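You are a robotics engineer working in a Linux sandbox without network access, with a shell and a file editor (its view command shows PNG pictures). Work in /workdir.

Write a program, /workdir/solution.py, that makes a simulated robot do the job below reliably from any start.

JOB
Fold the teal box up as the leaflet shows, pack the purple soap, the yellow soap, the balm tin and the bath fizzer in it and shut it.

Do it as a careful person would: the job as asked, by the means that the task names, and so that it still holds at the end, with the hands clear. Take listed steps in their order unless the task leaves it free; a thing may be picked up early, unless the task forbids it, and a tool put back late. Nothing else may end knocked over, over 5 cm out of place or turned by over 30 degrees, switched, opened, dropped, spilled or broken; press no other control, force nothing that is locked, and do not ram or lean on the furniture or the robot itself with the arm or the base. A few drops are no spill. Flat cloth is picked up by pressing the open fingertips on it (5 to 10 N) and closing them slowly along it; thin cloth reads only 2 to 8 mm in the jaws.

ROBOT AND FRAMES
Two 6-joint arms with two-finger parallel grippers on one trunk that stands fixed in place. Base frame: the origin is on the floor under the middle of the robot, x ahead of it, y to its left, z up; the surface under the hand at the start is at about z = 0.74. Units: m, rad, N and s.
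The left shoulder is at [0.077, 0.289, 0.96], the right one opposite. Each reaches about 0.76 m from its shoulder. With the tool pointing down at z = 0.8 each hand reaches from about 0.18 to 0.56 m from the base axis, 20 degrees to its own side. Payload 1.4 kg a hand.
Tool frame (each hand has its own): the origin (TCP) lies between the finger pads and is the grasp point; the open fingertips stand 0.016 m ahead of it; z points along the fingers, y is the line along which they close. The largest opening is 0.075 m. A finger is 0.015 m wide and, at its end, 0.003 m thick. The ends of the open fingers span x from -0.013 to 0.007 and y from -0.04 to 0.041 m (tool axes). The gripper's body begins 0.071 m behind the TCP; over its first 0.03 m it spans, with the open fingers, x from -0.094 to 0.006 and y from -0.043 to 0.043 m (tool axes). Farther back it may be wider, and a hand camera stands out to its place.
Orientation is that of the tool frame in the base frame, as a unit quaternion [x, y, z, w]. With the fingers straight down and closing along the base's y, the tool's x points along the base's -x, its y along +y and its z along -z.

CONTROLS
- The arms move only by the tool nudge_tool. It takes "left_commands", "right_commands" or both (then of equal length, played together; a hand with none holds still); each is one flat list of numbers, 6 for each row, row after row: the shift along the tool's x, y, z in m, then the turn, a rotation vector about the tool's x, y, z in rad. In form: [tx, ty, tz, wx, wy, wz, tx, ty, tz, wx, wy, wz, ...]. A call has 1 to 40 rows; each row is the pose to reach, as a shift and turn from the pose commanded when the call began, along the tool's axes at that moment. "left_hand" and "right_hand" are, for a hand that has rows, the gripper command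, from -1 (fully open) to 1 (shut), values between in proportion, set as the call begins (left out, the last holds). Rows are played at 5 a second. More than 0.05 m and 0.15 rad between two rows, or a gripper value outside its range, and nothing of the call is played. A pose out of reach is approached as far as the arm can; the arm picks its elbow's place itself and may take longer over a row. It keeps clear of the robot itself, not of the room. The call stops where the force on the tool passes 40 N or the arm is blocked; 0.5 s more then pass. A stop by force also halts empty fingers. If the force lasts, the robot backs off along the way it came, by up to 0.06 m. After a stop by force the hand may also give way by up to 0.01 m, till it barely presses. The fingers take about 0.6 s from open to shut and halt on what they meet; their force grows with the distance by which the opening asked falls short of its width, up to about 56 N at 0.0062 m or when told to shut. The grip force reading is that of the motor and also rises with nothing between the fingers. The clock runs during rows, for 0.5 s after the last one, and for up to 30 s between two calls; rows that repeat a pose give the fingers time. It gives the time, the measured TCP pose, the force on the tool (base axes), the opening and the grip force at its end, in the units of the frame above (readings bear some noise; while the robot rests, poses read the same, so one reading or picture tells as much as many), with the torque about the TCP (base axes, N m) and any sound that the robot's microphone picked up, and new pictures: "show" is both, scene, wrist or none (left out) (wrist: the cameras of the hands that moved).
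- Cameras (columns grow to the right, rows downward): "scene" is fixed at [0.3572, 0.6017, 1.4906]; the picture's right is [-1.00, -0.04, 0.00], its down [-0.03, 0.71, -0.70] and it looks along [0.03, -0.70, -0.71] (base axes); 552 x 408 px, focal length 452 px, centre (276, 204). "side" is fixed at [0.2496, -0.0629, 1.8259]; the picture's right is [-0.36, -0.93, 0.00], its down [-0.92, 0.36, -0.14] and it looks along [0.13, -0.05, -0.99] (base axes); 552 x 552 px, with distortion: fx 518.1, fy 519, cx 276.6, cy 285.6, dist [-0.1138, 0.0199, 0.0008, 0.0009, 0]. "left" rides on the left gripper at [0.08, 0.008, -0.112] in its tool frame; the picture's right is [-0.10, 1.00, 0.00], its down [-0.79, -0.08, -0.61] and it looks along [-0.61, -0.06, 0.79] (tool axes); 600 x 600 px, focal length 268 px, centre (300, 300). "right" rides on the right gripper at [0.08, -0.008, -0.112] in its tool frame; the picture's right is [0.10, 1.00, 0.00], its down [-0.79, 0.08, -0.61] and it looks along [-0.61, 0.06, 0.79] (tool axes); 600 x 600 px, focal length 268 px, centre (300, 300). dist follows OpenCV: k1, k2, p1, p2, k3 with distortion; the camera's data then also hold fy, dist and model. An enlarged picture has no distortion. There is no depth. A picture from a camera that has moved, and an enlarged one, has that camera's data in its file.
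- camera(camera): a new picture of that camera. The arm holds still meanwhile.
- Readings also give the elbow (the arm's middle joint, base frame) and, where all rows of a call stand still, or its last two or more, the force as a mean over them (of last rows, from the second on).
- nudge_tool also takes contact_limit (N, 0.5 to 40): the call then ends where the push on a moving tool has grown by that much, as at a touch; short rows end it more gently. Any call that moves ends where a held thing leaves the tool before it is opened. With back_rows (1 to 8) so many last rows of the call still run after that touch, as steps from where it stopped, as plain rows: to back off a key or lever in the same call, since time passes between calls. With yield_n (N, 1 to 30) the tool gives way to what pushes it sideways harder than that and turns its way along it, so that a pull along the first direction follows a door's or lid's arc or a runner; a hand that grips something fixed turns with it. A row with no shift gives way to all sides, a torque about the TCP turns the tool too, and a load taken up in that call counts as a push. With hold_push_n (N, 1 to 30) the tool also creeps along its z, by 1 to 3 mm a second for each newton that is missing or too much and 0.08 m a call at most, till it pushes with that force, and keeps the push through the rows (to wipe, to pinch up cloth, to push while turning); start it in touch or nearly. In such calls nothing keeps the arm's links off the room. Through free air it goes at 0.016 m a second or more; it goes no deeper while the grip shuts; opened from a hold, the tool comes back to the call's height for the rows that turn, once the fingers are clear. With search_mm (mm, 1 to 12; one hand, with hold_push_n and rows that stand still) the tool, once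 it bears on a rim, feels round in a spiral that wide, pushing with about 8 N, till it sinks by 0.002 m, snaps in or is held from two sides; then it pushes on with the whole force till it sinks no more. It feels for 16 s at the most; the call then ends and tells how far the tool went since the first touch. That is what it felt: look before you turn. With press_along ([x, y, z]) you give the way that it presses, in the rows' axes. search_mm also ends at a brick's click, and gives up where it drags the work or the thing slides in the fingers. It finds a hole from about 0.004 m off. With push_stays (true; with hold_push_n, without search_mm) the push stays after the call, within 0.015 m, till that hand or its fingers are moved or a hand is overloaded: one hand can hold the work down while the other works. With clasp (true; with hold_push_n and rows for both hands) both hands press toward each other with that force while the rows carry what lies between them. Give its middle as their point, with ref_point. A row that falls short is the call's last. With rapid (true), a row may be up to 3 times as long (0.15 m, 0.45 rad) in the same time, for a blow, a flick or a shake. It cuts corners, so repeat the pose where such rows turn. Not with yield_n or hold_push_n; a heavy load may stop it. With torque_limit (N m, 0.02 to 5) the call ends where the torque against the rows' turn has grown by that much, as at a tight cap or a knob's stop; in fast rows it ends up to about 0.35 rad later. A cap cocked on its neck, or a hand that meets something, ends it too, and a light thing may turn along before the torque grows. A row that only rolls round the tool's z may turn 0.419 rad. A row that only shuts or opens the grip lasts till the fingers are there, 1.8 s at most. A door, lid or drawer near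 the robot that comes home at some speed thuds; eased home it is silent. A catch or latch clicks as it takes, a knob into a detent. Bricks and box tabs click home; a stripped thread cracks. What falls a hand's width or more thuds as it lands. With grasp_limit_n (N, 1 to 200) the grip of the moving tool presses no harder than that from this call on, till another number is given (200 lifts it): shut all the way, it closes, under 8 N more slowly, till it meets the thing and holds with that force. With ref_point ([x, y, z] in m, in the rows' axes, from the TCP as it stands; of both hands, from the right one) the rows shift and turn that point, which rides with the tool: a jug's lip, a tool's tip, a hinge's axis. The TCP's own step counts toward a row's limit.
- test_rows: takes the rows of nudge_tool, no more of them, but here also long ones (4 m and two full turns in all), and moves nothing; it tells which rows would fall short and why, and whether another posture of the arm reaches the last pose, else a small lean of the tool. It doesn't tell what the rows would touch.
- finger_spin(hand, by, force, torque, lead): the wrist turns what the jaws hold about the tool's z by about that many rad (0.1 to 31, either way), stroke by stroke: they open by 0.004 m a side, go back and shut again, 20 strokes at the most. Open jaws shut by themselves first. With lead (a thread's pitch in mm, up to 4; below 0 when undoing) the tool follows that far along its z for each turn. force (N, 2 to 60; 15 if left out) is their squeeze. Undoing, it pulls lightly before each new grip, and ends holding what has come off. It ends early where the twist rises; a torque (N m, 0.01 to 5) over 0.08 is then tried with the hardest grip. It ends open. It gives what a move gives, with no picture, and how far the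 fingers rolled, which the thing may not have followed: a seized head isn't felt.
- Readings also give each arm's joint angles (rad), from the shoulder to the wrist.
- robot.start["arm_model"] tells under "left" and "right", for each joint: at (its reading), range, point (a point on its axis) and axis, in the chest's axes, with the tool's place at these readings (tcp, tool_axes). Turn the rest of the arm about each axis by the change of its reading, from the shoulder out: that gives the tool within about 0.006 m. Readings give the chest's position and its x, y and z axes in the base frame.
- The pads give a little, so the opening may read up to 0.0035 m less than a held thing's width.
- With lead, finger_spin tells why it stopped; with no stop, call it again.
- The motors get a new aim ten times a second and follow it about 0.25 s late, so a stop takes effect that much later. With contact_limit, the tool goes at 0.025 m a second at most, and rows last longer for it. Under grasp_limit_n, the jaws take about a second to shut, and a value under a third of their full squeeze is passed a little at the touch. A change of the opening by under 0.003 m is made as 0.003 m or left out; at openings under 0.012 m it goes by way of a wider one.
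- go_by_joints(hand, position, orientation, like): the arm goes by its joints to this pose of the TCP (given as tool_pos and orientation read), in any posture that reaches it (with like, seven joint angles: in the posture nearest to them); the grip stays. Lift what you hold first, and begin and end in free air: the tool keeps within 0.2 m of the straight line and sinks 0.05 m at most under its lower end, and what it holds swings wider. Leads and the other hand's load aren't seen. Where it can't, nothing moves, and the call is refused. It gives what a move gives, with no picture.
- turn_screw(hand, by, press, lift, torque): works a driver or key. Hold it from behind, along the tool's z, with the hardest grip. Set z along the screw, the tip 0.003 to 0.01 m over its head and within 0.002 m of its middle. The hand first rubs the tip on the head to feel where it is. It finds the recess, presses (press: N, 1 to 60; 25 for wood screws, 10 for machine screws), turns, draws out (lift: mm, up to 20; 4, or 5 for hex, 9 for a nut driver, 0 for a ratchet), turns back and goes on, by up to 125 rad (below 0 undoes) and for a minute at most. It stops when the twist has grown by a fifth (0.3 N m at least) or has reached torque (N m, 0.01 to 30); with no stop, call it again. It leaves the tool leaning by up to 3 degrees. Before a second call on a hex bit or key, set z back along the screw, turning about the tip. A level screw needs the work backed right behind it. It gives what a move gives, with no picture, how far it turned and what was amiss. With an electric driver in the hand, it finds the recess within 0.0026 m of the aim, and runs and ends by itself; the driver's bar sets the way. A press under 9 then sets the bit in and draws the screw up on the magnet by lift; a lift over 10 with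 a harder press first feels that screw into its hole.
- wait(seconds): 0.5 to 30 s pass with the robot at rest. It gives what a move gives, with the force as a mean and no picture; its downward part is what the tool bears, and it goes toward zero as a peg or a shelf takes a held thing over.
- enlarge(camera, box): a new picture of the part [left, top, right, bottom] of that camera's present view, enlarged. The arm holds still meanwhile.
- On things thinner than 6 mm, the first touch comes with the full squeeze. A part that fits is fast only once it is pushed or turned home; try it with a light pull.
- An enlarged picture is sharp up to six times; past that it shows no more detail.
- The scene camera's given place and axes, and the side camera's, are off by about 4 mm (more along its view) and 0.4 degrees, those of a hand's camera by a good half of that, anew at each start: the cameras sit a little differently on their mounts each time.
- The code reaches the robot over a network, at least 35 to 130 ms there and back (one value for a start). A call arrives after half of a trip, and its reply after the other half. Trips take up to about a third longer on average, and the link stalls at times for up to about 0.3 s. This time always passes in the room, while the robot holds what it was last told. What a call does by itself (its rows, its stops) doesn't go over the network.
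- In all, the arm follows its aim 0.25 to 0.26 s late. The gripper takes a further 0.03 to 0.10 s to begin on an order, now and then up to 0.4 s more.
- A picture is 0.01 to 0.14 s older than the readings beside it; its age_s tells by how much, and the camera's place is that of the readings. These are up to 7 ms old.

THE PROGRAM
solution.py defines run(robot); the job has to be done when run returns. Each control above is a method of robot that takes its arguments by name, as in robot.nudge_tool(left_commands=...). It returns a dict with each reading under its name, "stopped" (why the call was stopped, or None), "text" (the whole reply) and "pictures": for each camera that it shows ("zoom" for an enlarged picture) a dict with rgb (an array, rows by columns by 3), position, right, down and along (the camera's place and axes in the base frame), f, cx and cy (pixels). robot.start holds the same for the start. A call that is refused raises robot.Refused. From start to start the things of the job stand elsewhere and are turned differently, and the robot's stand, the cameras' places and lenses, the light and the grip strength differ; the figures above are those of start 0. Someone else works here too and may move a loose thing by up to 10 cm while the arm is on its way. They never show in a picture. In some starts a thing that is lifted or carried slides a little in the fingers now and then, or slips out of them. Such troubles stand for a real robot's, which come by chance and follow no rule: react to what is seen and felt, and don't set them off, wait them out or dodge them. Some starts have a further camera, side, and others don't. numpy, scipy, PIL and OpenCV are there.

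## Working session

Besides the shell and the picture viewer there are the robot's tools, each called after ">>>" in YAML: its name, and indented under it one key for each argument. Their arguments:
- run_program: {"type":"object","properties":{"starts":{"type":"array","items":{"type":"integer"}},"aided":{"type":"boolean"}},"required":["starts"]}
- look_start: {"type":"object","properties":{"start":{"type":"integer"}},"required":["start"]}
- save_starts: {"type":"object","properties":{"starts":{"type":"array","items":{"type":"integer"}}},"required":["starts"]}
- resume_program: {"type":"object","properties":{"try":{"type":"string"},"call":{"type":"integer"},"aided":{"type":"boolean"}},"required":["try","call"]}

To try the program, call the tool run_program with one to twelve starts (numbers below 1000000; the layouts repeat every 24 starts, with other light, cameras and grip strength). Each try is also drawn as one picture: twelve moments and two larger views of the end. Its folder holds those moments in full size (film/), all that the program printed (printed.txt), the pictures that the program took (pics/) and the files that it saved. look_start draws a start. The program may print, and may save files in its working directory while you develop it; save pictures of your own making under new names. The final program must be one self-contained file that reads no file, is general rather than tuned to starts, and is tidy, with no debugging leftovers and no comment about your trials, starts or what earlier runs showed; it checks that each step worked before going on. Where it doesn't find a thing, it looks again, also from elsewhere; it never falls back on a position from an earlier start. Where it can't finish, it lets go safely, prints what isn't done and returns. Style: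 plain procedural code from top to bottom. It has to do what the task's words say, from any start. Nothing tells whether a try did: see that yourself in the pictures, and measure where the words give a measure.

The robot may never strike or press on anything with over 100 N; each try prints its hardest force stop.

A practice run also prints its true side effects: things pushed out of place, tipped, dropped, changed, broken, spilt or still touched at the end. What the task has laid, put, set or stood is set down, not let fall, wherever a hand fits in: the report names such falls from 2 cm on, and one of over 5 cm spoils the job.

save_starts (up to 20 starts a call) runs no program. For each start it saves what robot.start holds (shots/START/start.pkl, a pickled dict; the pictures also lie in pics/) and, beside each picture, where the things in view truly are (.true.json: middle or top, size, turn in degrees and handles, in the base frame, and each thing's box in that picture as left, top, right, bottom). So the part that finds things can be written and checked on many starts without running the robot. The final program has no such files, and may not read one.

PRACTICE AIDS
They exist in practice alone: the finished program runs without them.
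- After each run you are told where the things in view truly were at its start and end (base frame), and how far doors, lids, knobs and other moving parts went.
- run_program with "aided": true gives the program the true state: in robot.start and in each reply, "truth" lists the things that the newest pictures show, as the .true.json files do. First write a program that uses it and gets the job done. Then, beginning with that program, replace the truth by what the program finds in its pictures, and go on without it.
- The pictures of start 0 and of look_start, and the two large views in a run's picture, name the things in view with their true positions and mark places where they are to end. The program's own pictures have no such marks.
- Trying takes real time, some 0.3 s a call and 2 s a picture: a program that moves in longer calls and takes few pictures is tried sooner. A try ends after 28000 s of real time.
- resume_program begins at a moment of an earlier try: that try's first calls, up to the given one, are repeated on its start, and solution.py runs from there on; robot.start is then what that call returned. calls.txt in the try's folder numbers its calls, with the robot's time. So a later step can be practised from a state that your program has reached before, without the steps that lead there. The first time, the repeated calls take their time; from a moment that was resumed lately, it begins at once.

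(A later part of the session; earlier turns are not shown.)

```bash
cd /workdir; cat src/e_carry.py src/f_lid.py src/g_run.py; cat dev/m.sh dev/b.sh dev/full.sh dev/l.sh; ls dev
```

```text
# ---------------------------------------------------------------- moving the things

PAD = np.array([-0.003, 0.0, 0.009])  # the middle of a grip on a thing, in the tool frame
PARKING = {'left': [(0.29, 0.44), (0.39, 0.44), (0.29, 0.54), (0.39, 0.54)],
           'right': [(0.28, -0.37), (0.38, -0.37), (0.28, -0.47), (0.38, -0.47)]}
SLOTS = {'left': [(0.031, 0.042), (0.031, -0.034)], 'right': [(-0.02, 0.042), (-0.02, -0.034)]}


def find_thing(name):
    """Look for a thing from above both sides of the table, and from elsewhere if it isn't there."""
    for R, place in ((DOWN, (0.38, 0.30, 0.97)), (Ry(-30) @ DOWN, (0.52, 0.2, 0.95)),
                     (Rz(-60) @ DOWN, (0.33, 0.42, 0.94)), (Rz(-90) @ DOWN, (0.36, 0.12, 0.94)),
                     (Rz(40) @ Ry(-20) @ DOWN, (0.46, 0.36, 0.95)), (DOWN, (0.44, 0.12, 0.93)),
                     (DOWN, (0.30, 0.14, 0.95))):
        seen = spot_things(views_from(R, place))
        S.things.update(seen)
        if name in seen:
            return
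    raise Failed(f'the {name} was not found')


def grasp(place, camera, lean, height=0.0):
    """The fingers round a thing at this place, with the camera toward `camera` degrees."""
    R = Rz(camera - 180) @ DOWN @ Ry(lean)
    return pose(R, [place[0], place[1], TABLE + 0.014 + height] - R @ PAD)


def best_camera(h, name, place, lean, aligned):
    """The cost and the camera's direction of the handiest grasp at a place; `aligned` keeps it along the yaw."""
    inward = 180 + np.degrees(np.arctan2(place[1] - 0.3 * SIGN[h], place[0] - 0.06))
    rolls = (np.degrees(place[2]) - inward + 90) % 180 - 90 + np.array([-180, 0, 180]) if aligned else range(-120, 121, 10)

    def cost(roll):
        M = grasp(place, inward + roll, lean)
        margin = min(reach_margin(h, M), reach_margin(h, shifted(M, [0, 0, 0.07])))
        ahead = apply(M, [CAMERA, BODY])[:, 0]
        tips = apply(M, [[0, 0.043, 0], [0, -0.043, 0]])[:, :2]
        room = min([np.linalg.norm(tips - p[:2], axis=1).min() for n, p in S.things.items() if n != name] + [0.05])
        return (0.02 * abs(roll) + 100 * (abs(roll) > 150) + 3 * max(0, 4 - margin) + 0.2 * max(0, 18 - margin)
                + 1000 * (max(0, 0.18 - ahead.min()) + 0.05 - room) + 100 * (h == 'right') * max(0, ahead.max() - 0.48))

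    return min((cost(roll), inward + roll) for roll in rolls)


def plan_carry(h, name, goal, packing):
    """The lean of the hand and the camera's directions at the start and at the goal."""
    plans = []
    for lean in (0,) if packing else (0, 15, -15, 30, -30):
        first = best_camera(h, name, S.things[name], lean, THINGS[name].long)
        last = best_camera(h, name, goal, lean, THINGS[name].long or packing)
        plans.append((first[0] + last[0] + 0.1 * abs(lean), lean, first[1], last[1]))
    return min(plans)[1:]


def look_at(h, name):
    """Measure a thing from where the hand hovers, or else search for it. Tells how far it is from where it was."""
    place = S.things[name]
    seen = spot_things(take_views([h]))
    S.things.update(seen)
    if name not in seen:
        LOG('!!UNSEEN', name)
        find_thing(name)
        return np.inf
    return np.linalg.norm(seen[name][:2] - place[:2])


def pick_up(h, name, goal, packing):
    """Look at the thing from close by and grip it. Gives the plan for carrying it."""
    lean, camera, _ = plan_carry(h, name, goal, packing)
    move({h: grasp(S.things[name], camera, lean, 0.07)}, {h: OPEN}, by_joints=True, linger=1)
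    if look_at(h, name) > 0.015:
        raise Failed(f'the {name} has been moved')
    lean, camera, last = plan_carry(h, name, goal, packing)
    move({h: grasp(S.things[name], camera, lean, 0.06)}, by_joints=True)
    move({h: grasp(S.things[name], camera, lean)}, step=0.02, linger=1)
    move({}, {h: SHUT}, linger=3, grasp_limit_n=15)
    LOG('gripped', name, S.things[name], lean, round(camera), round(last), jaws(h))
    if abs(jaws(h) - THINGS[name].width) > 0.006:
        raise Failed(f'the {name} is not between the fingers')
    return lean, camera, last


def carry(h, name, goal, gate=None):
    """Carry a thing low over the table and set it down at the goal (x, y, yaw).

    A gate is the way into the box: a point outside it, a point inside it and the height between them."""
    lean, first, last = pick_up(h, name, goal, gate is not None)
    start, steps = S.things[name], np.linspace(0, 1, 9)
    places = start[:2] + steps[:, None] * ((gate[0] if gate else goal)[:2] - start[:2])
    crowded = any(np.linalg.norm(places - p[:2], axis=1).min() < 0.08 for n, p in S.things.items() if n != name)
    path = [grasp(p, first + t * (last - first), lean, 0.034 if crowded else 0.014) for p, t in zip(places, steps)]
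    if gate:
        path += [grasp(p, last, lean, gate[2]) for p in (gate[0], gate[0], gate[1], goal)]
    move({h: path}, step=0.025)
    move({h: grasp(goal, last, lean, 0.002 if gate else -0.001)}, step=0.012, linger=1)
    LOG('down', name, jaws(h), apply(where(h), PAD), felt(h).round(1))
    move({}, {h: THINGS[name].width + 0.011}, linger=1, grasp_limit_n=200)
    move({h: grasp(goal, last, lean, 0.08)}, step=0.025)
    S.things[name] = goal
    move({}, {h: OPEN}, linger=1)
    off = look_at(h, name)
    LOG('lies', name, off)


def parked(name):
    x, y, _ = S.things[name]
    return x < 0.42 and (y > 0.41 or y < -0.34)


def park(name):
    """Move a thing to the side, out of the way of the box."""
    if name not in S.things:
        find_thing(name)
    if not parked(name):
        h = 'left' if S.things[name][1] > 0 else 'right'
        others = np.array([p[:2] for n, p in S.things.items() if n != name] + [(0, 0)])
        place = max(PARKING[h], key=lambda p: min(0.09, np.linalg.norm(others - p, axis=1).min()))
        carry(h, name, np.array([*place, 0.0]))
        go_home()
    if not parked(name):
        raise Failed(f'the {name} could not be moved aside')


def packed(name):
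    x, y, _ = apply(np.linalg.inv(box_frame()), [*S.things[name][:2], TABLE])
    return abs(x) < 0.05 and abs(y) < 0.065


def pack(name):
    """Put a thing in a free quarter of the box: over the front wall from the right, between the ears from the left."""
    place_box(TURNED_PLACE, 0.025)
    if not packed(name):
        B, h = box_frame(), 'left' if S.things[name][1] > S.place[1] else 'right'
        others = np.array([p[:2] for n, p in S.things.items() if n != name])
        x, y = max(SLOTS[h] + SLOTS[OTHER[h]],
                   key=lambda p: min(0.045, np.linalg.norm(others - apply(B, [*p, 0])[:2], axis=1).min()))
        lane, height = (0, 0.036) if h == 'left' else (y, 0.05)
        goal = np.array([*apply(B, [x, y, 0])[:2], S.place[2] + np.pi / 2])
        move({OTHER[h]: aside(OTHER[h])}, by_joints=True)
        carry(h, name, goal, (apply(B, [0.125 * SIGN[h], lane, 0]), apply(B, [x, lane, 0]), height))
    if not packed(name):
        raise Failed(f'the {name} is not in the box')


# ---------------------------------------------------------------- the lid

# For each flap of the lid: where the box has to lie; the flap's width, the place along its crease and the direction of the
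# left hand's camera, for creasing and for folding; where the right hand holds the lid, how far and how long the flap is
# folded; and the least angle at which it must stay. The wings have to pass the sides by themselves; the tuck keeps some spring.
LID_FLAPS = {
    'right wing': SimpleNamespace(place=TURNED_PLACE + [-0.011, 0, 0], crease=(0.034, -0.2, 90), edge=(0.034, -0.21, 270),
                                  fold=(spot(0.15, 0.055, TURNED @ Rx(28) @ Rz(120) @ DOWN), 166, 5), least=86),
    'left wing': SimpleNamespace(place=TURNED_PLACE + [0.002, -0.005, 0], crease=(0.034, 0.22, 90), edge=(0.034, 0.22, 90),
                                 fold=(spot(0.155, -0.06, TURNED @ Rx(28) @ Rz(30) @ DOWN), 166, 5), least=86),
    'tuck': SimpleNamespace(place=TURNED_PLACE, crease=(0.035, 0, 180), edge=(0.035, 0, 180),
                            fold=(spot(0.165, 0, TURNED @ Rx(25) @ DOWN), 108, 0.5), least=45)}
TUCK_GAP = 0.034  # the right hand's opening while it works on the lid


def fold_flap(name):
    flap = LID_FLAPS[name]
    place_box(flap.place, 0.016, name, about=0.2)
    if S.folds[name] < 10:
        crease(name, *flap.crease)
        place_box(flap.place, 0.016, name, about=0.2)
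    move({'right': aside('right'), 'left': pose(Rz(flap.edge[2] - 180) @ DOWN, (0.38, 0.18, 0.9))}, by_joints=True)
    fold_over('left', name, *flap.edge, *flap.fold)
    if S.folds[name] < flap.least:
        raise Failed(f'the {name} does not stay in')


def crease_back():
    """Lift the lid by its tuck to break the back wall's crease. A pull keeps the lid's own crease straight."""
    place_box(TURNED_PLACE, 0.02, 'tuck', 'back', 'lid')
    if S.folds['back'] > 13:
        return
    hold = spot(0.066, 0.012, TURNED @ Rx(10) @ Rz(-12) @ DOWN)
    move({'right': pin('right', hold, 0.06)}, {'right': SHUT}, by_joints=True)
    grip_wall('left', on_wall('left', 'tuck', 0, 180, 35), 28)
    S.folds.update(back=0, lid=0)
    F, grip = hinge('back'), on_wall('left', 'tuck', 0, 180, 35)

    def swung(angle, pull=0):
        tip = apply(F @ pose(Rx(angle), 0) @ np.linalg.inv(F), apply(grip, TIP))
        R = turn(np.radians(0.65 * angle) * F[:3, 0]) @ grip[:3, :3]
        return pressing('left', pose(R, tip - R @ TIP), F[:3, :3] @ [0, *polar(pull, angle + 14)])

    move({'right': [pin('right', hold, 0.012), pin('right', hold), pin('right', hold, 0, 24)]}, step=0.015)
    move({'left': [swung(angle, pull) for angle, pull in ((8, 3), (18, 8), (30, 10), (42, 10), (55, 7))]}, step=0.012)
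    LOG('lifted', TRUE('left', *LID), felt('left').round(1))
    pause(2.5)
    move({'left': [swung(45, 2), swung(30), swung(18)]}, step=0.02)
    move({'right': [pin('right', hold), pin('right', hold, 0.07)]}, step=0.015)
    move({}, {'left': 0.05}, linger=2, grasp_limit_n=200)
    move({'left': shifted(aimed('left'), [0, 0, 0.06])})
    S.folds.update(back=18, tuck=50)
    find_box('back', 'lid')
    ALL('back')
    if S.folds['back'] < 13:
        raise Failed('the back wall could not be creased')


def behind(lean, place, force=(0, 0)):
    """The left hand's aim at the back crease of the turned box."""
    return at_hinge('left', hinge('back'), 180, lean, place, 0, force)


def push_lid_over():
    """Lift the lid that lies back, and the back wall with it, and push on until the lid's crease gives."""
    move({'left': [behind(lean, (y, z), (-n, 0)) for lean, y, z, n in (
        (60, 0.125, 0.05, 0), (60, 0.09, 0.075, 0.5), (58, 0.05, 0.087, 1), (52, 0.02, 0.088, 1.2),
        (45, -0.005, 0.086, 1.5))]}, step=0.013)
    push_along('left', [behind(lean, (y, z)) for lean, y, z in (
        (40, -0.018, 0.082), (36, -0.028, 0.078), (36, -0.038, 0.075), (36, -0.046, 0.072))], 8)
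    move({'left': behind(36, (in_hinge('left', hinge('back'))[0] - 0.002, 0.069), (-0.5, -2))}, step=0.01)


def push_back_wall():
    """Under a lid that is creased already, push on the wall itself; else the wings would come down on the ears."""
    move({'left': [behind(lean, (y, z), (-n, 0)) for lean, y, z, n in (
        (60, 0.06, 0.02, 0), (50, 0.025, 0.031, 0.5), (45, 0.008, 0.037, 1.5), (40, 0, 0.038, 3))]}, step=0.013, linger=1)
    move({'left': [behind(36, (-0.004, 0.05), (-2.5, 0)), behind(36, (-0.012, 0.052), (-1, -2))]}, step=0.008, linger=1)


def raise_lid():
    """Get under the lid and stand the back wall up, with the right hand as a stop in front."""
    move({'left': behind(45, (0.23, 0.13)), 'right': front(35, (0.008, 0.07))}, {h: SHUT for h in HANDS}, by_joints=True)
    move({'left': [behind(60, place) for place in ((0.235, 0.03), (0.2, 0.012), (0.16, 0.015))],
          'right': [front(35, (0.008, 0.012)), front(35, (0.008, 0)), front(35, (0.008, 0), force=(0, -20))]}, step=0.02)
    if S.folds['back'] + S.folds['lid'] > 70:
        push_back_wall()
    else:
        push_lid_over()
    move({'right': [front(35, (0.008, 0.002)), front(25, (0.035, 0.02)), front(15, (0.035, 0.07))]}, step=0.02)
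    move({'right': front(15, (0.04, 0.13))}, {'right': TUCK_GAP})
    S.folds.update(back=90, lid=55, tuck=50)
    look('right', 'lid')
    LOG('raised', S.place, S.folds['lid'], TRUE('left', *LID), in_hinge('left', hinge('back')), felt('left').round(1))
    if not 25 < S.folds['lid'] < 75:
        raise Failed('the lid does not lean over the box')


def tuck_in():
    """With the left hand as a stop behind the box, lead the tuck in behind the inner wall."""
    def on_tuck(tilt, slope, clear=0.0, force=0.0):
        """The outer fingertip on the tuck, the lid `tilt` degrees above level and the tuck `slope` degrees below."""
        corner = [-0.153, 0.044 + clear] + polar(0.143, tilt)
        lean = np.degrees(np.arcsin((polar(0.023, tilt + slope)[1] + HALF) / (TUCK_GAP + 0.002))) - tilt + 9
        return front(lean, corner + polar(0.023, -slope) + polar(HALF, 90 - slope), TUCK_GAP / 2, (-force, 0))

    move({'right': [on_tuck(32, 22, 0.06), on_tuck(46, 8, 0.02), on_tuck(46, 8, 0.004)]}, step=0.02)
    move({'right': [on_tuck(40, 16), on_tuck(33, 27), on_tuck(26, 42, 0, 0.5)]}, step=0.01)
    TELL_LID('taken')
    move({'left': [behind(30, (0, 0.075)), behind(20, (0.025, 0.055)), behind(10, (0.02, 0.012)), behind(8, (0.006, 0.008))]},
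         step=0.015)
    settle({'left': behind(8, (0.006, 0.008))})
    move({'left': [behind(8, (0.006, 0)), behind(8, (0.006, 0), (0, -20))]}, step=0.012)
    for tilt, slope in ((25, 52), (25, 66), (23, 80), (20, 88), (17, 92), (14, 94)):
        push_along('right', [on_tuck(tilt, slope, 0, 1)], 5.5, 0.008)
        TELL_LID((tilt, slope))
        if np.linalg.norm(felt('right')[:2]) > 8:
            raise Failed('the tuck does not give')
    gap = TUCK_GAP + 0.006
    move({'right': [front(lean, (y, 0.051), gap / 2, (-n, -1)) for lean, y, n in ((26, -0.017, 3), (16, -0.012, 1.5), (6, -0.006, 0))]},
         {'right': gap}, step=0.01, linger=1)
    TELL_LID('handed')
    press_lid()
    move({'left': [behind(8, (0.009, 0.002)), behind(8, (0.03, 0.03)), behind(15, (0.09, 0.1))]}, step=0.015)


def on_lid(height):
    """The right hand's inner fingertip over the lid's front edge."""
    return leading(jaws('right'), 12, (-0.026, height))


def press_lid():
    """Press the lid's front edge down, and keep it there while its creases settle."""
    move({'right': on_lid(0.051)}, step=0.008)
    push_along('right', [on_lid(z) for z in (0.047, 0.045, 0.043, 0.043)], 10, 0.005)
    TELL_LID('down')
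    pause(8)
    move({'right': on_lid(0.11)}, step=0.015)


def measure_lid():
    """Tell from above whether the lid lies back, stands or is down. Gives the angle by which it is open."""
    views = views_from(DOWN, (0.30, 0.2, 0.95))
    states = [{**S.folds, 'back': back, 'lid': lid, 'tuck': tuck} for back, lid, tuck in
              ((14, 6, 50), (30, 15, 50), (50, 28, 50), (52, 49, 55), (89, 78, 94), (89, 91, 90))]
    S.folds = max(states, key=lambda folds: cover(views, folds))
    LOG('state', [round(cover(views, f)) for f in states])
    find_box('back', 'lid')
    ALL('lid')
    return 180 - S.folds['back'] - S.folds['lid']


def shut_box():
    ajar = measure_lid()
    if ajar > 30:
        place_box(TURNED_PLACE, 0.03, 'back', 'lid')
        raise_lid()
        tuck_in()
    elif ajar > 3.5:
        move({'left': aside('left')}, {'right': TUCK_GAP}, by_joints=True)
        move({'right': on_lid(0.13)}, by_joints=True)
        press_lid()
    if measure_lid() > 3.5:
        raise Failed('the lid does not stay shut')


# ---------------------------------------------------------------- the job

def clear_table():
    persist(find_blank)
    for name in sorted(THINGS, key=lambda n: -abs(S.things.get(n, [0, 1])[1])):
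        persist(park, name, tries=8)
    CHECK('cleared')


def fold_tray():
    for step in (crease_side, fold_side, fold_ears):
        for h in HANDS:
            persist(step, h)
        CHECK(step.__name__)
    for step in (crease_front, crease_top, lock_front):
        persist(step)
        CHECK(step.__name__)


def pack_things():
    for name in sorted(THINGS, key=lambda n: abs(S.things[n][1])):
        persist(pack, name, tries=8)
    S.things = {}
    CHECK('packed')


def shut_lid():
    for name in LID_FLAPS:
        persist(fold_flap, name, tries=7)
    CHECK('flaps')
    persist(crease_back)
    CHECK('back')
    persist(shut_box)


def run(robot):
    begin(robot)
    stages = {'making room': clear_table, 'folding the box up': fold_tray, 'packing the things': pack_things,
              'shutting the box': shut_lid}
    for done, stage in enumerate(stages.values()):
        try:
            stage()
        except Failed as failure:
            back_off()
            print(f'Stopped because {failure}. Not done: {", ".join(list(stages)[done:])}.')
            return
    print('The box is folded, packed and shut.')
#!/bin/bash
# m.sh  (main on stdin)
cat > /workdir/dev/main.py; cat /workdir/src/*.py /workdir/dev/harness.py /workdir/dev/main.py > /workdir/solution.py; python3 -m py_compile /workdir/solution.py && python3 -m pyflakes /workdir/solution.py 2>/dev/null | grep undefined
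#!/bin/bash
cat /workdir/src/*.py /workdir/dev/harness.py /workdir/dev/main.py > /workdir/solution.py; python3 -m py_compile /workdir/solution.py && python3 -m pyflakes /workdir/solution.py 2>/dev/null | grep undefined; true
#!/bin/bash
/workdir/dev/m.sh <<'EOT'
def main(robot):
    START(robot)
    _run_stages()
def _run_stages():
    clear_table(); fold_tray(); pack_things(); shut_lid(); ALL('end'); LOG('DONE')
EOT
true
#!/bin/bash
n=$(ls -d /workdir/runs/* | tail -1 | xargs basename | cut -d_ -f1)
for d in /workdir/runs/${n}_*; do echo "## $d"; cat $d/log.txt; done
b.sh
cal.pkl
d_fold_iron.bak
e1.py
e10.py
e2.py
e3.py
e4.py
e5.py
e6.py
e7.py
e8.py
e9.py
final.py
flakes.py
full.sh
geo.py
harness.py
l.sh
lib0.py
lk.py
m.sh
main.py
s.sh
sheet.py
t1.py
t10.py
t2.py
t3.py
t4.py
t5.py
t6.py
t7.py
t8.py
t9.py
vis0.py
```

```bash
cd /workdir; for s in 0 1 3 30; do echo "== $s"; grep -n "squeezed\|roll \|!!\|stopped" runs/106_start$s/log.txt | cut -c1-220 | head -50; done
```

```text
== 0
17:147 squeezed left side 0.068 14.9 [ 0.0466 -0.004 ]
18:149 roll 0.0 0.068 20.3 ls=0.3 -0.023 [ -0.   -5.9 -25.9] [-2.3, 12.1, 26.4]
19:150 roll 0.007 0.067 17.8 ls=11.4 -0.026 [  0.1  -6.4 -25.3] [-1.3, 12.2, 26.2]
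20:151 roll 0.014 0.066 17.2 ls=21.5 -0.027 [  0.2  -6.8 -24.6] [-1.1, 11.6, 26.6]
21:153 roll 0.02 0.051 0.0 ls=10.2 -0.028 [  0.1  -6.9 -24. ] [0.0, 9.6, 25.5]
22:153 !!FAILED crease_side ['left'] the finger slid off the left side
24:170 squeezed left side 0.066 10.5 [ 0.0451 -0.004 ]
25:171 roll 0.0 0.064 21.7 ls=10.7 -0.022 [ -0.1  -6.2 -25.7] [-1.1, 11.7, 26.0]
26:173 roll 0.007 0.063 20.9 ls=22.9 -0.025 [ -0.   -6.7 -25.1] [-0.3, 10.9, 25.1]
27:175 roll 0.014 0.055 10.2 ls=31.3 -0.025 [ -0.1  -7.2 -24.4] [-0.1, 9.8, 26.1]
28:175 !!STOP 135 stopped in row 3 (left hand): the force on the tool passed its limit at 40 N (the readings are from after the stop); the commanded pose is now the measured one []
29:176 !!FAILED crease_side ['left'] a move was cut short
32:188 !!LOOK True 1.0 [76] call 149
33:196 squeezed right side 0.065 15.2 [ 0.0427 -0.0027]
34:198 roll 0.0 0.065 21.0 rs=1.5 -0.024 [  0.7   6.5 -22.7] [-2.9, -8.6, 26.8]
35:199 roll 0.007 0.064 18.3 rs=12.7 -0.029 [  0.8   7.2 -22.8] [1.3, -13.0, 25.9]
36:201 roll 0.014 0.063 17.9 rs=22.8 -0.029 [  0.8   7.7 -22.5] [-1.2, -11.0, 24.7]
37:202 roll 0.02 0.035 0.0 rs=7.3 -0.03 [ -0.3   6.6 -23.8] [0.5, -9.2, 26.4]
38:202 !!FAILED crease_side ['right'] the finger slid off the right side
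40:216 !!LOOK True 1.0 [76] call 172
41:224 squeezed right side 0.065 15.0 [ 0.0434 -0.002 ]
42:226 roll 0.0 0.065 20.6 rs=8.5 -0.024 [  0.7   6.2 -23.1] [-1.2, -10.6, 28.8]
43:228 roll 0.007 0.064 20.6 rs=21.4 -0.028 [  0.6   7.1 -23.4] [-0.1, -11.5, 25.9]
44:228 !!STOP 182 stopped in row 3 (left hand): the force on the tool passed its limit at 40 N (the readings are from after the stop); the commanded pose is now the measured one []
45:229 !!FAILED crease_side ['right'] a move was cut short
47:240 !!LOOK True 1.0 [76] call 193
48:246 squeezed right side 0.065 15.4 [ 0.0429 -0.0021]
49:247 roll 0.0 0.063 21.7 rs=10.1 -0.024 [  0.7   6.3 -22.9] [-3.7, -10.2, 27.3]
50:249 roll 0.007 0.062 21.3 rs=22.5 -0.027 [  0.7   7.1 -23.2] [0.9, -12.1, 25.1]
51:249 !!STOP 201 stopped in row 3 (left hand): the force on the tool passed its limit at 40 N (the readings are from after the stop); the commanded pose is now the measured one []
52:251 !!FAILED crease_side ['right'] a move was cut short
54:263 !!LOOK True 1.0 [75] call 212
55:270 squeezed right side 0.062 15.8 [ 0.0426 -0.0021]
56:272 roll 0.0 0.061 22.0 rs=11.9 -0.022 [  0.7   6.5 -22.6] [-3.4, -8.9, 27.9]
57:274 roll 0.007 0.058 19.5 rs=23.5 -0.025 [  0.7   7.2 -23.2] [1.4, -11.6, 25.0]
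58:274 !!STOP 222 stopped in row 3 (left hand): the force on the tool passed its limit at 40 N (the readings are from after the stop); the commanded pose is now the measured one []
59:276 !!FAILED crease_side ['right'] a move was cut short
== 1
13:115 squeezed left side 0.067 13.0 [ 0.0466 -0.0039]
14:116 roll 0.0 0.067 20.8 ls=0.9 -0.023 [  0.   -5.9 -25.6] [-0.5, 11.1, 27.4]
15:118 roll 0.007 0.067 18.6 ls=11.5 -0.025 [  0.2  -6.3 -25.2] [-3.1, 12.0, 26.1]
16:119 roll 0.014 0.066 17.7 ls=21.7 -0.027 [  0.3  -6.7 -24.6] [-2.1, 11.5, 25.5]
17:121 roll 0.02 0.046 0.0 ls=9.1 -0.027 [  0.4  -6.5 -23.7] [4.6, 6.5, 25.0]
18:121 !!FAILED crease_side ['left'] the finger slid off the left side
20:136 squeezed left side 0.064 12.5 [ 0.0449 -0.004 ]
21:138 roll 0.0 0.063 21.9 ls=10.2 -0.021 [  0.1  -6.1 -25.8] [-2.7, 11.9, 26.1]
22:140 roll 0.007 0.062 21.3 ls=21.2 -0.023 [  0.1  -6.4 -24.8] [-1.0, 10.5, 25.7]
23:141 roll 0.014 0.053 14.5 ls=29.7 -0.024 [  0.4  -7.1 -24.7] [-1.7, 12.2, 25.4]
24:143 roll 0.02 0.039 16.5 ls=29.9 -0.02 [  0.6  -7.  -24.4] [-3.5, 10.3, 25.3]
25:145 roll 0.027 0.038 17.9 ls=47.5 -0.023 [  0.3  -8.8 -24.8] [-3.0, 12.5, 25.6]
28:169 !!LOOK True 1.0 [77] call 135
29:175 squeezed right side 0.065 15.5 [ 0.0426 -0.0032]
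30:177 roll 0.0 0.065 21.5 rs=1.4 -0.024 [ -0.3   6.5 -23.1] [0.2, -13.2, 27.6]
31:178 roll 0.007 0.064 17.9 rs=13.1 -0.028 [ -0.5   7.4 -23. ] [2.0, -11.9, 25.7]
32:179 roll 0.014 0.063 17.7 rs=23.1 -0.029 [ -0.6   8.  -22.8] [1.8, -11.9, 24.4]
33:181 roll 0.02 0.043 0.0 rs=10.3 -0.029 [ -1.2   7.9 -22.4] [2.3, -9.5, 24.9]
34:181 !!FAILED crease_side ['right'] the finger slid off the right side
36:194 !!LOOK True 1.0 [74] call 156
37:201 squeezed right side 0.062 14.7 [ 0.0411 -0.0032]
38:203 roll 0.0 0.059 22.2 rs=12.2 -0.023 [ -0.3   6.9 -23. ] [1.6, -12.8, 27.6]
39:206 roll 0.007 0.049 14.9 rs=22.1 -0.024 [ -0.8   7.7 -23.4] [-2.7, -7.9, 24.7]
40:206 !!STOP 165 stopped in row 3 (left hand): the force on the tool passed its limit at 40 N (the readings are from after the stop); the commanded pose is now the measured one []
41:207 !!FAILED crease_side ['right'] a move was cut short
43:218 !!LOOK True 1.0 [75] call 176
44:224 squeezed right side 0.065 10.1 [ 0.0434 -0.0026]
45:226 roll 0.0 0.063 21.0 rs=12.4 -0.023 [ -0.5   6.9 -22.7] [-0.1, -11.7, 27.3]
46:228 roll 0.007 0.062 19.9 rs=24.3 -0.027 [ -0.3   7.5 -23.2] [1.1, -12.5, 24.6]
47:228 !!STOP 184 stopped in row 3 (left hand): the force on the tool passed its limit at 40 N (the readings are from after the stop); the commanded pose is now the measured one []
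48:230 !!FAILED crease_side ['right'] a move was cut short
51:255 !!LOOK True 1.0 [75] call 207
52:263 squeezed right side 0.064 14.6 [ 0.0414 -0.0033]
53:265 roll 0.0 0.062 21.6 rs=13.1 -0.024 [ -0.6   6.7 -23. ] [3.0, -13.5, 26.8]
54:265 !!STOP 215 stopped in row 3 (left hand): the force on the tool passed its limit at 40 N (the readings are from after the stop); the commanded pose is now the measured one []
55:267 !!FAILED crease_side ['right'] a move was cut short
== 3
18:168 squeezed left side 0.068 14.3 [ 0.0471 -0.005 ]
19:170 roll 0.0 0.068 21.2 ls=0.6 -0.023 [  1.2  -6.1 -26. ] [-1.5, 12.2, 25.7]
20:171 roll 0.007 0.067 19.4 ls=11.0 -0.025 [  1.2  -6.5 -25. ] [-2.7, 12.0, 24.9]
21:172 roll 0.014 0.066 18.7 ls=21.2 -0.026 [  1.3  -6.9 -24.3] [-1.6, 11.2, 25.1]
22:174 roll 0.02 0.041 0.1 ls=9.5 -0.027 [  1.6  -6.6 -23.1] [1.7, 7.0, 25.5]
23:174 !!FAILED crease_side ['left'] the finger slid off the left side
25:190 squeezed left side 0.064 15.5 [ 0.0463 -0.0049]
26:192 roll 0.0 0.063 21.9 ls=10.8 -0.02 [  1.3  -6.3 -25.9] [-3.1, 12.1, 25.2]
27:193 roll 0.007 0.062 20.9 ls=22.0 -0.022 [  1.6  -6.8 -25.3] [-2.6, 11.4, 25.7]
28:195 roll 0.014 0.057 15.1 ls=31.9 -0.023 [  1.5  -7.4 -24.5] [0.7, 10.3, 25.6]
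29:197 roll 0.02 0.04 21.2 ls=27.5 -0.02 [  1.6  -7.1 -23.5] [-5.8, 12.1, 24.8]
30:199 roll 0.027 0.039 16.5 ls=46.6 -0.023 [  1.3  -9.3 -24.3] [-4.0, 15.3, 25.4]
33:223 !!LOOK True 1.0 [75] call 171
34:231 squeezed right side 0.063 12.1 [ 0.0425 -0.0052]
35:234 roll 0.0 0.061 21.9 rs=0.7 -0.023 [  0.2   5.9 -23. ] [-5.0, -7.4, 27.1]
36:235 roll 0.007 0.039 0.0 rs=0.0 -0.031 [ -0.5   5.9 -23.9] [1.4, -10.1, 25.2]
37:235 !!FAILED crease_side ['right'] the finger slid off the right side
39:248 !!LOOK True 1.0 [76] call 190
40:254 squeezed right side 0.067 10.8 [ 0.0419 -0.0057]
41:255 roll 0.0 0.067 20.4 rs=1.0 -0.027 [  0.9   5.8 -23.1] [1.6, -14.6, 27.8]
42:257 roll 0.007 0.04 0.1 rs=0.6 -0.03 [ -0.5   4.8 -24. ] [1.5, -8.1, 25.8]
43:257 !!FAILED crease_side ['right'] the finger slid off the right side
45:269 !!LOOK True 1.0 [78] call 207
46:276 squeezed right side 0.064 14.5 [ 0.0426 -0.0055]
47:278 roll 0.0 0.063 20.8 rs=1.3 -0.023 [  0.6   6.  -22.8] [-2.7, -9.6, 27.4]
48:280 roll 0.007 0.034 0.0 rs=0.1 -0.027 [ -0.6   5.1 -24. ] [-1.8, -6.1, 24.7]
49:280 !!FAILED crease_side ['right'] the finger slid off the right side
52:306 !!LOOK True 1.0 [76] call 238
53:314 squeezed right side 0.065 14.9 [ 0.042 -0.006]
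54:316 roll 0.0 0.065 22.0 rs=1.0 -0.025 [  0.6   6.1 -22.1] [-2.9, -9.4, 27.0]
55:318 roll 0.007 0.036 0.1 rs=0.0 -0.029 [ -0.4   5.4 -23.7] [1.9, -9.9, 24.6]
56:318 !!FAILED crease_side ['right'] the finger slid off the right side
== 30
8:70 !!STOP 54 stopped in row 8 (left hand): the held thing left the tool; the commanded pose is now the measured one []
9:73 !!FAILED park ['purple soap'] a move was cut short
10:81 !!FAILED park ['purple soap'] the purple soap has been moved
20:148 squeezed left side 0.066 14.7 [ 0.0456 -0.0063]
21:150 roll 0.0 0.065 20.7 ls=0.5 -0.022 [  1.   -6.3 -25.7] [0.0, 12.5, 26.5]
22:151 roll 0.007 0.065 17.6 ls=11.5 -0.025 [  0.9  -6.8 -24.7] [-2.0, 12.4, 25.3]
23:152 roll 0.014 0.049 0.0 ls=4.3 -0.026 [  1.2  -6.7 -23.9] [1.8, 8.4, 25.1]
24:152 !!FAILED crease_side ['left'] the finger slid off the left side
26:167 squeezed left side 0.066 13.8 [ 0.0456 -0.0067]
27:169 roll 0.0 0.066 20.4 ls=5.9 -0.022 [  1.   -6.3 -25.5] [-1.0, 12.6, 26.3]
28:170 roll 0.007 0.065 17.3 ls=20.0 -0.025 [  1.   -6.9 -24.8] [-1.6, 11.7, 26.2]
29:172 roll 0.014 0.052 9.0 ls=28.1 -0.027 [  1.   -7.7 -24.4] [3.7, 9.8, 25.5]
30:172 !!STOP 136 stopped in row 3 (left hand): the force on the tool passed its limit at 40 N (the readings are from after the stop); the commanded pose is now the measured one []
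31:173 !!FAILED crease_side ['left'] a move was cut short
34:201 squeezed left side 0.064 14.1 [ 0.0444 -0.0065]
35:202 roll 0.0 0.063 20.2 ls=11.6 -0.022 [  1.1  -6.4 -25.7] [-0.6, 11.8, 26.9]
36:204 roll 0.007 0.062 18.0 ls=23.2 -0.023 [  1.2  -7.  -24.9] [-1.8, 11.3, 25.4]
37:206 roll 0.014 0.046 7.1 ls=24.8 -0.025 [  1.1  -7.2 -23.9] [4.3, 7.1, 26.9]
38:206 !!STOP 169 stopped in row 4 (left hand): the force on the tool passed its limit at 40 N (the readings are from after the stop); the commanded pose is now the measured one []
39:207 !!FAILED crease_side ['left'] a move was cut short
42:237 squeezed left side 0.065 14.9 [ 0.0443 -0.0065]
43:238 roll 0.0 0.065 19.7 ls=11.3 -0.023 [  1.4  -6.5 -25.7] [2.6, 9.4, 24.8]
44:240 roll 0.007 0.064 18.8 ls=22.1 -0.026 [  1.3  -6.9 -24.8] [-1.1, 11.6, 24.3]
45:242 roll 0.014 0.054 6.9 ls=28.3 -0.027 [  1.2  -7.5 -24.1] [-0.8, 11.9, 27.3]
46:243 roll 0.02 0.039 19.0 ls=21.6 -0.023 [  1.4  -7.5 -23.5] [1.8, 9.7, 22.6]
47:245 roll 0.027 0.039 16.7 ls=39.9 -0.028 [  0.8  -9.6 -24.4] [-2.2, 13.2, 25.7]
50:269 !!LOOK True 1.0 [76] call 228
51:275 squeezed right side 0.065 14.2 [ 0.0441 -0.0058]
52:276 roll 0.0 0.065 21.2 rs=0.8 -0.023 [  1.1   5.7 -23.1] [-0.4, -13.1, 27.4]
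53:278 roll 0.007 0.041 0.1 rs=0.2 -0.027 [  0.2   5.3 -24.1] [0.7, -10.0, 23.9]
54:278 !!FAILED crease_side ['right'] the finger slid off the right side
56:290 !!LOOK True 1.0 [76] call 245
57:298 squeezed right side 0.066 14.9 [ 0.0426 -0.0065]
58:300 roll 0.0 0.066 18.0 rs=0.6 -0.026 [  1.3   5.6 -23. ] [-1.8, -11.1, 29.1]
59:302 roll 0.007 0.063 18.8 rs=8.6 -0.029 [  0.7   5.7 -23.3] [1.1, -11.1, 25.3]
60:304 roll 0.014 0.037 0.0 rs=0.1 -0.037 [  0.1   5.4 -24.1] [2.0, -9.1, 25.1]
61:304 !!FAILED crease_side ['right'] the finger slid off the right side
64:330 !!LOOK True 1.0 [78] call 278
65:338 squeezed right side 0.065 14.3 [ 0.0436 -0.0062]
66:340 roll 0.0 0.065 19.5 rs=1.0 -0.023 [  0.9   5.7 -23.2] [-1.5, -9.8, 26.5]
67:342 roll 0.007 0.037 0.1 rs=0.1 -0.027 [  0.1   5.1 -24.3] [1.5, -8.5, 25.9]
68:342 !!FAILED crease_side ['right'] the finger slid off the right side
70:354 !!LOOK True 1.0 [75] call 297
71:362 squeezed right side 0.064 14.8 [ 0.0435 -0.0059]
72:364 roll 0.0 0.064 19.9 rs=1.3 -0.023 [  1.1   5.8 -23. ] [-1.3, -8.8, 27.3]
73:366 roll 0.007 0.034 0.0 rs=0.5 -0.027 [  0.    5.  -24.2] [1.7, -7.6, 25.5]
74:366 !!FAILED crease_side ['right'] the finger slid off the right side
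```

```bash
cd /workdir; grep -n "^def crease(" -A32 runs/091_start2/solution.py; for d in runs/091_*; do echo "== $d"; grep "squeezed\|roll \|!!ST\|!!FA" $d/log.txt | cut -c1-160 | head -14; done
```

```text
875:def crease(h, name, width, along, camera):
876-    """Break the crease of a flap that lies flat.
877-
878-    One fingertip holds the card down inside the crease, the other is squeezed on the flap's edge and rolls it up."""
879-    def astride(gap, roll, height=0.0, force=(0, 0), share=0.0):
880-        span = gap + 0.004
881-        place = [width - 0.068, HALF + height] + share * polar(span, roll)
882-        return at_hinge(h, hinge(name, along), camera, -roll, place, (share - 0.5) * span, force)
883-
884-    move({OTHER[h]: aside(OTHER[h]), h: pose(Rz(camera - 180) @ DOWN, home(h)[:3, 3] + [0.06, 0, -0.04])}, by_joints=True)
885-    move({h: astride(OPEN, -2, 0.06)}, by_joints=True)
886-    look(h)
887-    move({h: astride(OPEN, -2, 0.008)}, step=0.02)
888-    settle({h: astride(OPEN, -2, 0.008)})
889-    move({h: [astride(OPEN, -2, 0, (0, -n), 0.5) for n in (0, 8, 22)]}, step=0.01, linger=1)
890-    move({h: astride(0.066, -2, 0, (0, -22), 0.5)}, {h: 0.035}, linger=4, grasp_limit_n=16)
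891-    LOG('squeezed', name, jaws(h), in_hinge(h, hinge(name, along), jaws(h) / 2))
892-    for roll in np.linspace(2, 530 * width, 4):
893-        if jaws(h) < 0.045:
894-            raise Failed(f'the finger slid off the {name}')
895-        move({h: astride(jaws(h), roll, 0, (-2, -24))}, step=0.006)
896-    LOG('rolled', name, jaws(h), TRUE(h, name))
897-    move({h: astride(0.064, 10, 0, (0, -8))}, step=0.012)
898-    move({h: astride(0.07, 2, 0.002)}, {h: OPEN}, step=0.012, grasp_limit_n=200)
899-    move({h: astride(OPEN, -2, 0.06)})
900-    S.folds[name] = 15
901-    look(h, name)
902-    LOG('creased', name, S.folds[name], TRUE(h, name))
903-    if S.folds[name] < 7:
904-        raise Failed(f'the {name} could not be creased')
905-
906-
907-def fold_over(h, name, width, along, camera, hold, far, seconds):
== runs/091_start10
134 squeezed left side 0.066 [ 0.0467 -0.0029]
158 squeezed right side 0.065 [ 0.0416 -0.0013]
466 !!FAILED lock_front [] the tabs did not click home
526 !!STOP 349 stopped in row 2 (right hand): the held thing left the tool; the commanded pose is now the measured one []
527 !!FAILED lock_front [] a move was cut short
572 !!FAILED lock_front [] the inner wall does not go down
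623 !!FAILED lock_front [] the inner wall is not between the fingers
== runs/091_start11
165 squeezed left side 0.066 [ 0.0463 -0.0044]
194 squeezed right side 0.066 [ 0.0436 -0.0021]
521 !!FAILED lock_front [] the tabs did not click home
521 !!STOP 336 stopped in row 1 (right hand): the force on the tool passed its limit at 65 N (the readings are from after the stop); the commanded pose is now t
550 !!FAILED lock_front [] the inner wall is not between the fingers
606 !!FAILED lock_front [] the tabs did not click home
606 !!STOP 399 stopped in row 1 (right hand): the force on the tool passed its limit at 56 N (the readings are from after the stop); the commanded pose is now t
663 !!FAILED lock_front [] the tabs did not click home
== runs/091_start2
133 squeezed left side 0.067 [ 0.0461 -0.0038]
160 squeezed right side 0.062 [ 0.0415 -0.0015]
481 !!FAILED lock_front [] the tabs did not click home
481 !!STOP 310 None ["far as the arm can: row 1 (row 1: the arm can't take that pose from this posture; short by 0.0 m and 0.07 rad)"]
522 !!STOP 342 stopped in row 3 (right hand): the held thing left the tool; the commanded pose is now the measured one []
524 !!FAILED lock_front [] a move was cut short
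572 !!FAILED lock_front [] the inner wall does not go down
599 !!FAILED lock_front [] the inner wall is not between the fingers
== runs/091_start27
176 squeezed left side 0.068 [ 0.0465 -0.0048]
202 squeezed right side 0.065 [ 0.0425 -0.005 ]
646 squeezed right wing 0.065 [ 0.0284 -0.0077]
719 squeezed left wing 0.065 [ 0.036  -0.0031]
785 squeezed tuck 0.064 [ 0.0376 -0.0048]
== runs/091_start5
44 !!FAILED park ['purple soap'] the purple soap is not between the fingers
62 !!FAILED park ['purple soap'] the purple soap has been moved
175 squeezed left side 0.069 [ 0.0474 -0.0048]
198 squeezed right side 0.066 [ 0.0427 -0.0052]
512 !!FAILED lock_front [] the tabs did not click home
567 !!STOP 386 stopped in row 3 (right hand): the held thing left the tool; the commanded pose is now the measured one []
568 !!FAILED lock_front [] a move was cut short
593 !!FAILED lock_front [] the inner wall is not between the fingers
638 !!FAILED lock_front [] the inner wall is not between the fingers
== runs/091_start6
129 squeezed left side 0.068 [ 0.045  -0.0063]
165 squeezed right side 0.066 [ 0.0433 -0.0052]
583 squeezed right wing 0.066 [ 0.0292 -0.0093]
587 !!FAILED crease_flap ['right wing'] the finger slid off the right wing
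608 squeezed right wing 0.066 [ 0.0289 -0.0088]
613 !!FAILED crease_flap ['right wing'] the finger slid off the right wing
634 squeezed right wing 0.065 [ 0.0283 -0.0091]
639 !!FAILED crease_flap ['right wing'] the finger slid off the right wing
674 squeezed right wing 0.066 [ 0.0285 -0.0092]
679 !!FAILED crease_flap ['right wing'] the finger slid off the right wing
== runs/091_start8
40 !!FAILED park ['purple soap'] the purple soap is not between the fingers
48 !!FAILED park ['purple soap'] the purple soap has been moved
140 squeezed left side 0.066 [ 0.0458 -0.0063]
164 squeezed right side 0.067 [ 0.0432 -0.0046]
496 !!FAILED lock_front [] the tabs did not click home
496 !!STOP 311 stopped in row 1 (right hand): the force on the tool passed its limit at 137 N (the readings are from after the stop); the commanded pose is now 
663 squeezed right wing 0.066 [ 0.0291 -0.0087]
750 squeezed left wing 0.062 [ 0.0351 -0.0057]
800 !!FAILED fold_flap ['left wing'] the left wing does not stay in
859 squeezed tuck 0.063 [ 0.037  -0.0061]
== runs/091_start9
157 squeezed left side 0.068 [ 0.0469 -0.0036]
164 !!STOP 113 stopped in row 2 (left hand): the force on the tool passed its limit at 40 N (the readings are from after the stop); the commanded pose is now th
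166 !!FAILED crease_side ['left'] a move was cut short
183 squeezed right side 0.064 [ 0.0418 -0.0032]
614 squeezed right wing 0.066 [ 0.028  -0.0065]
684 squeezed left wing 0.063 [ 0.0358 -0.0034]
732 !!FAILED fold_flap ['left wing'] the left wing does not stay in
786 squeezed tuck 0.064 [ 0.0378 -0.0038]
```

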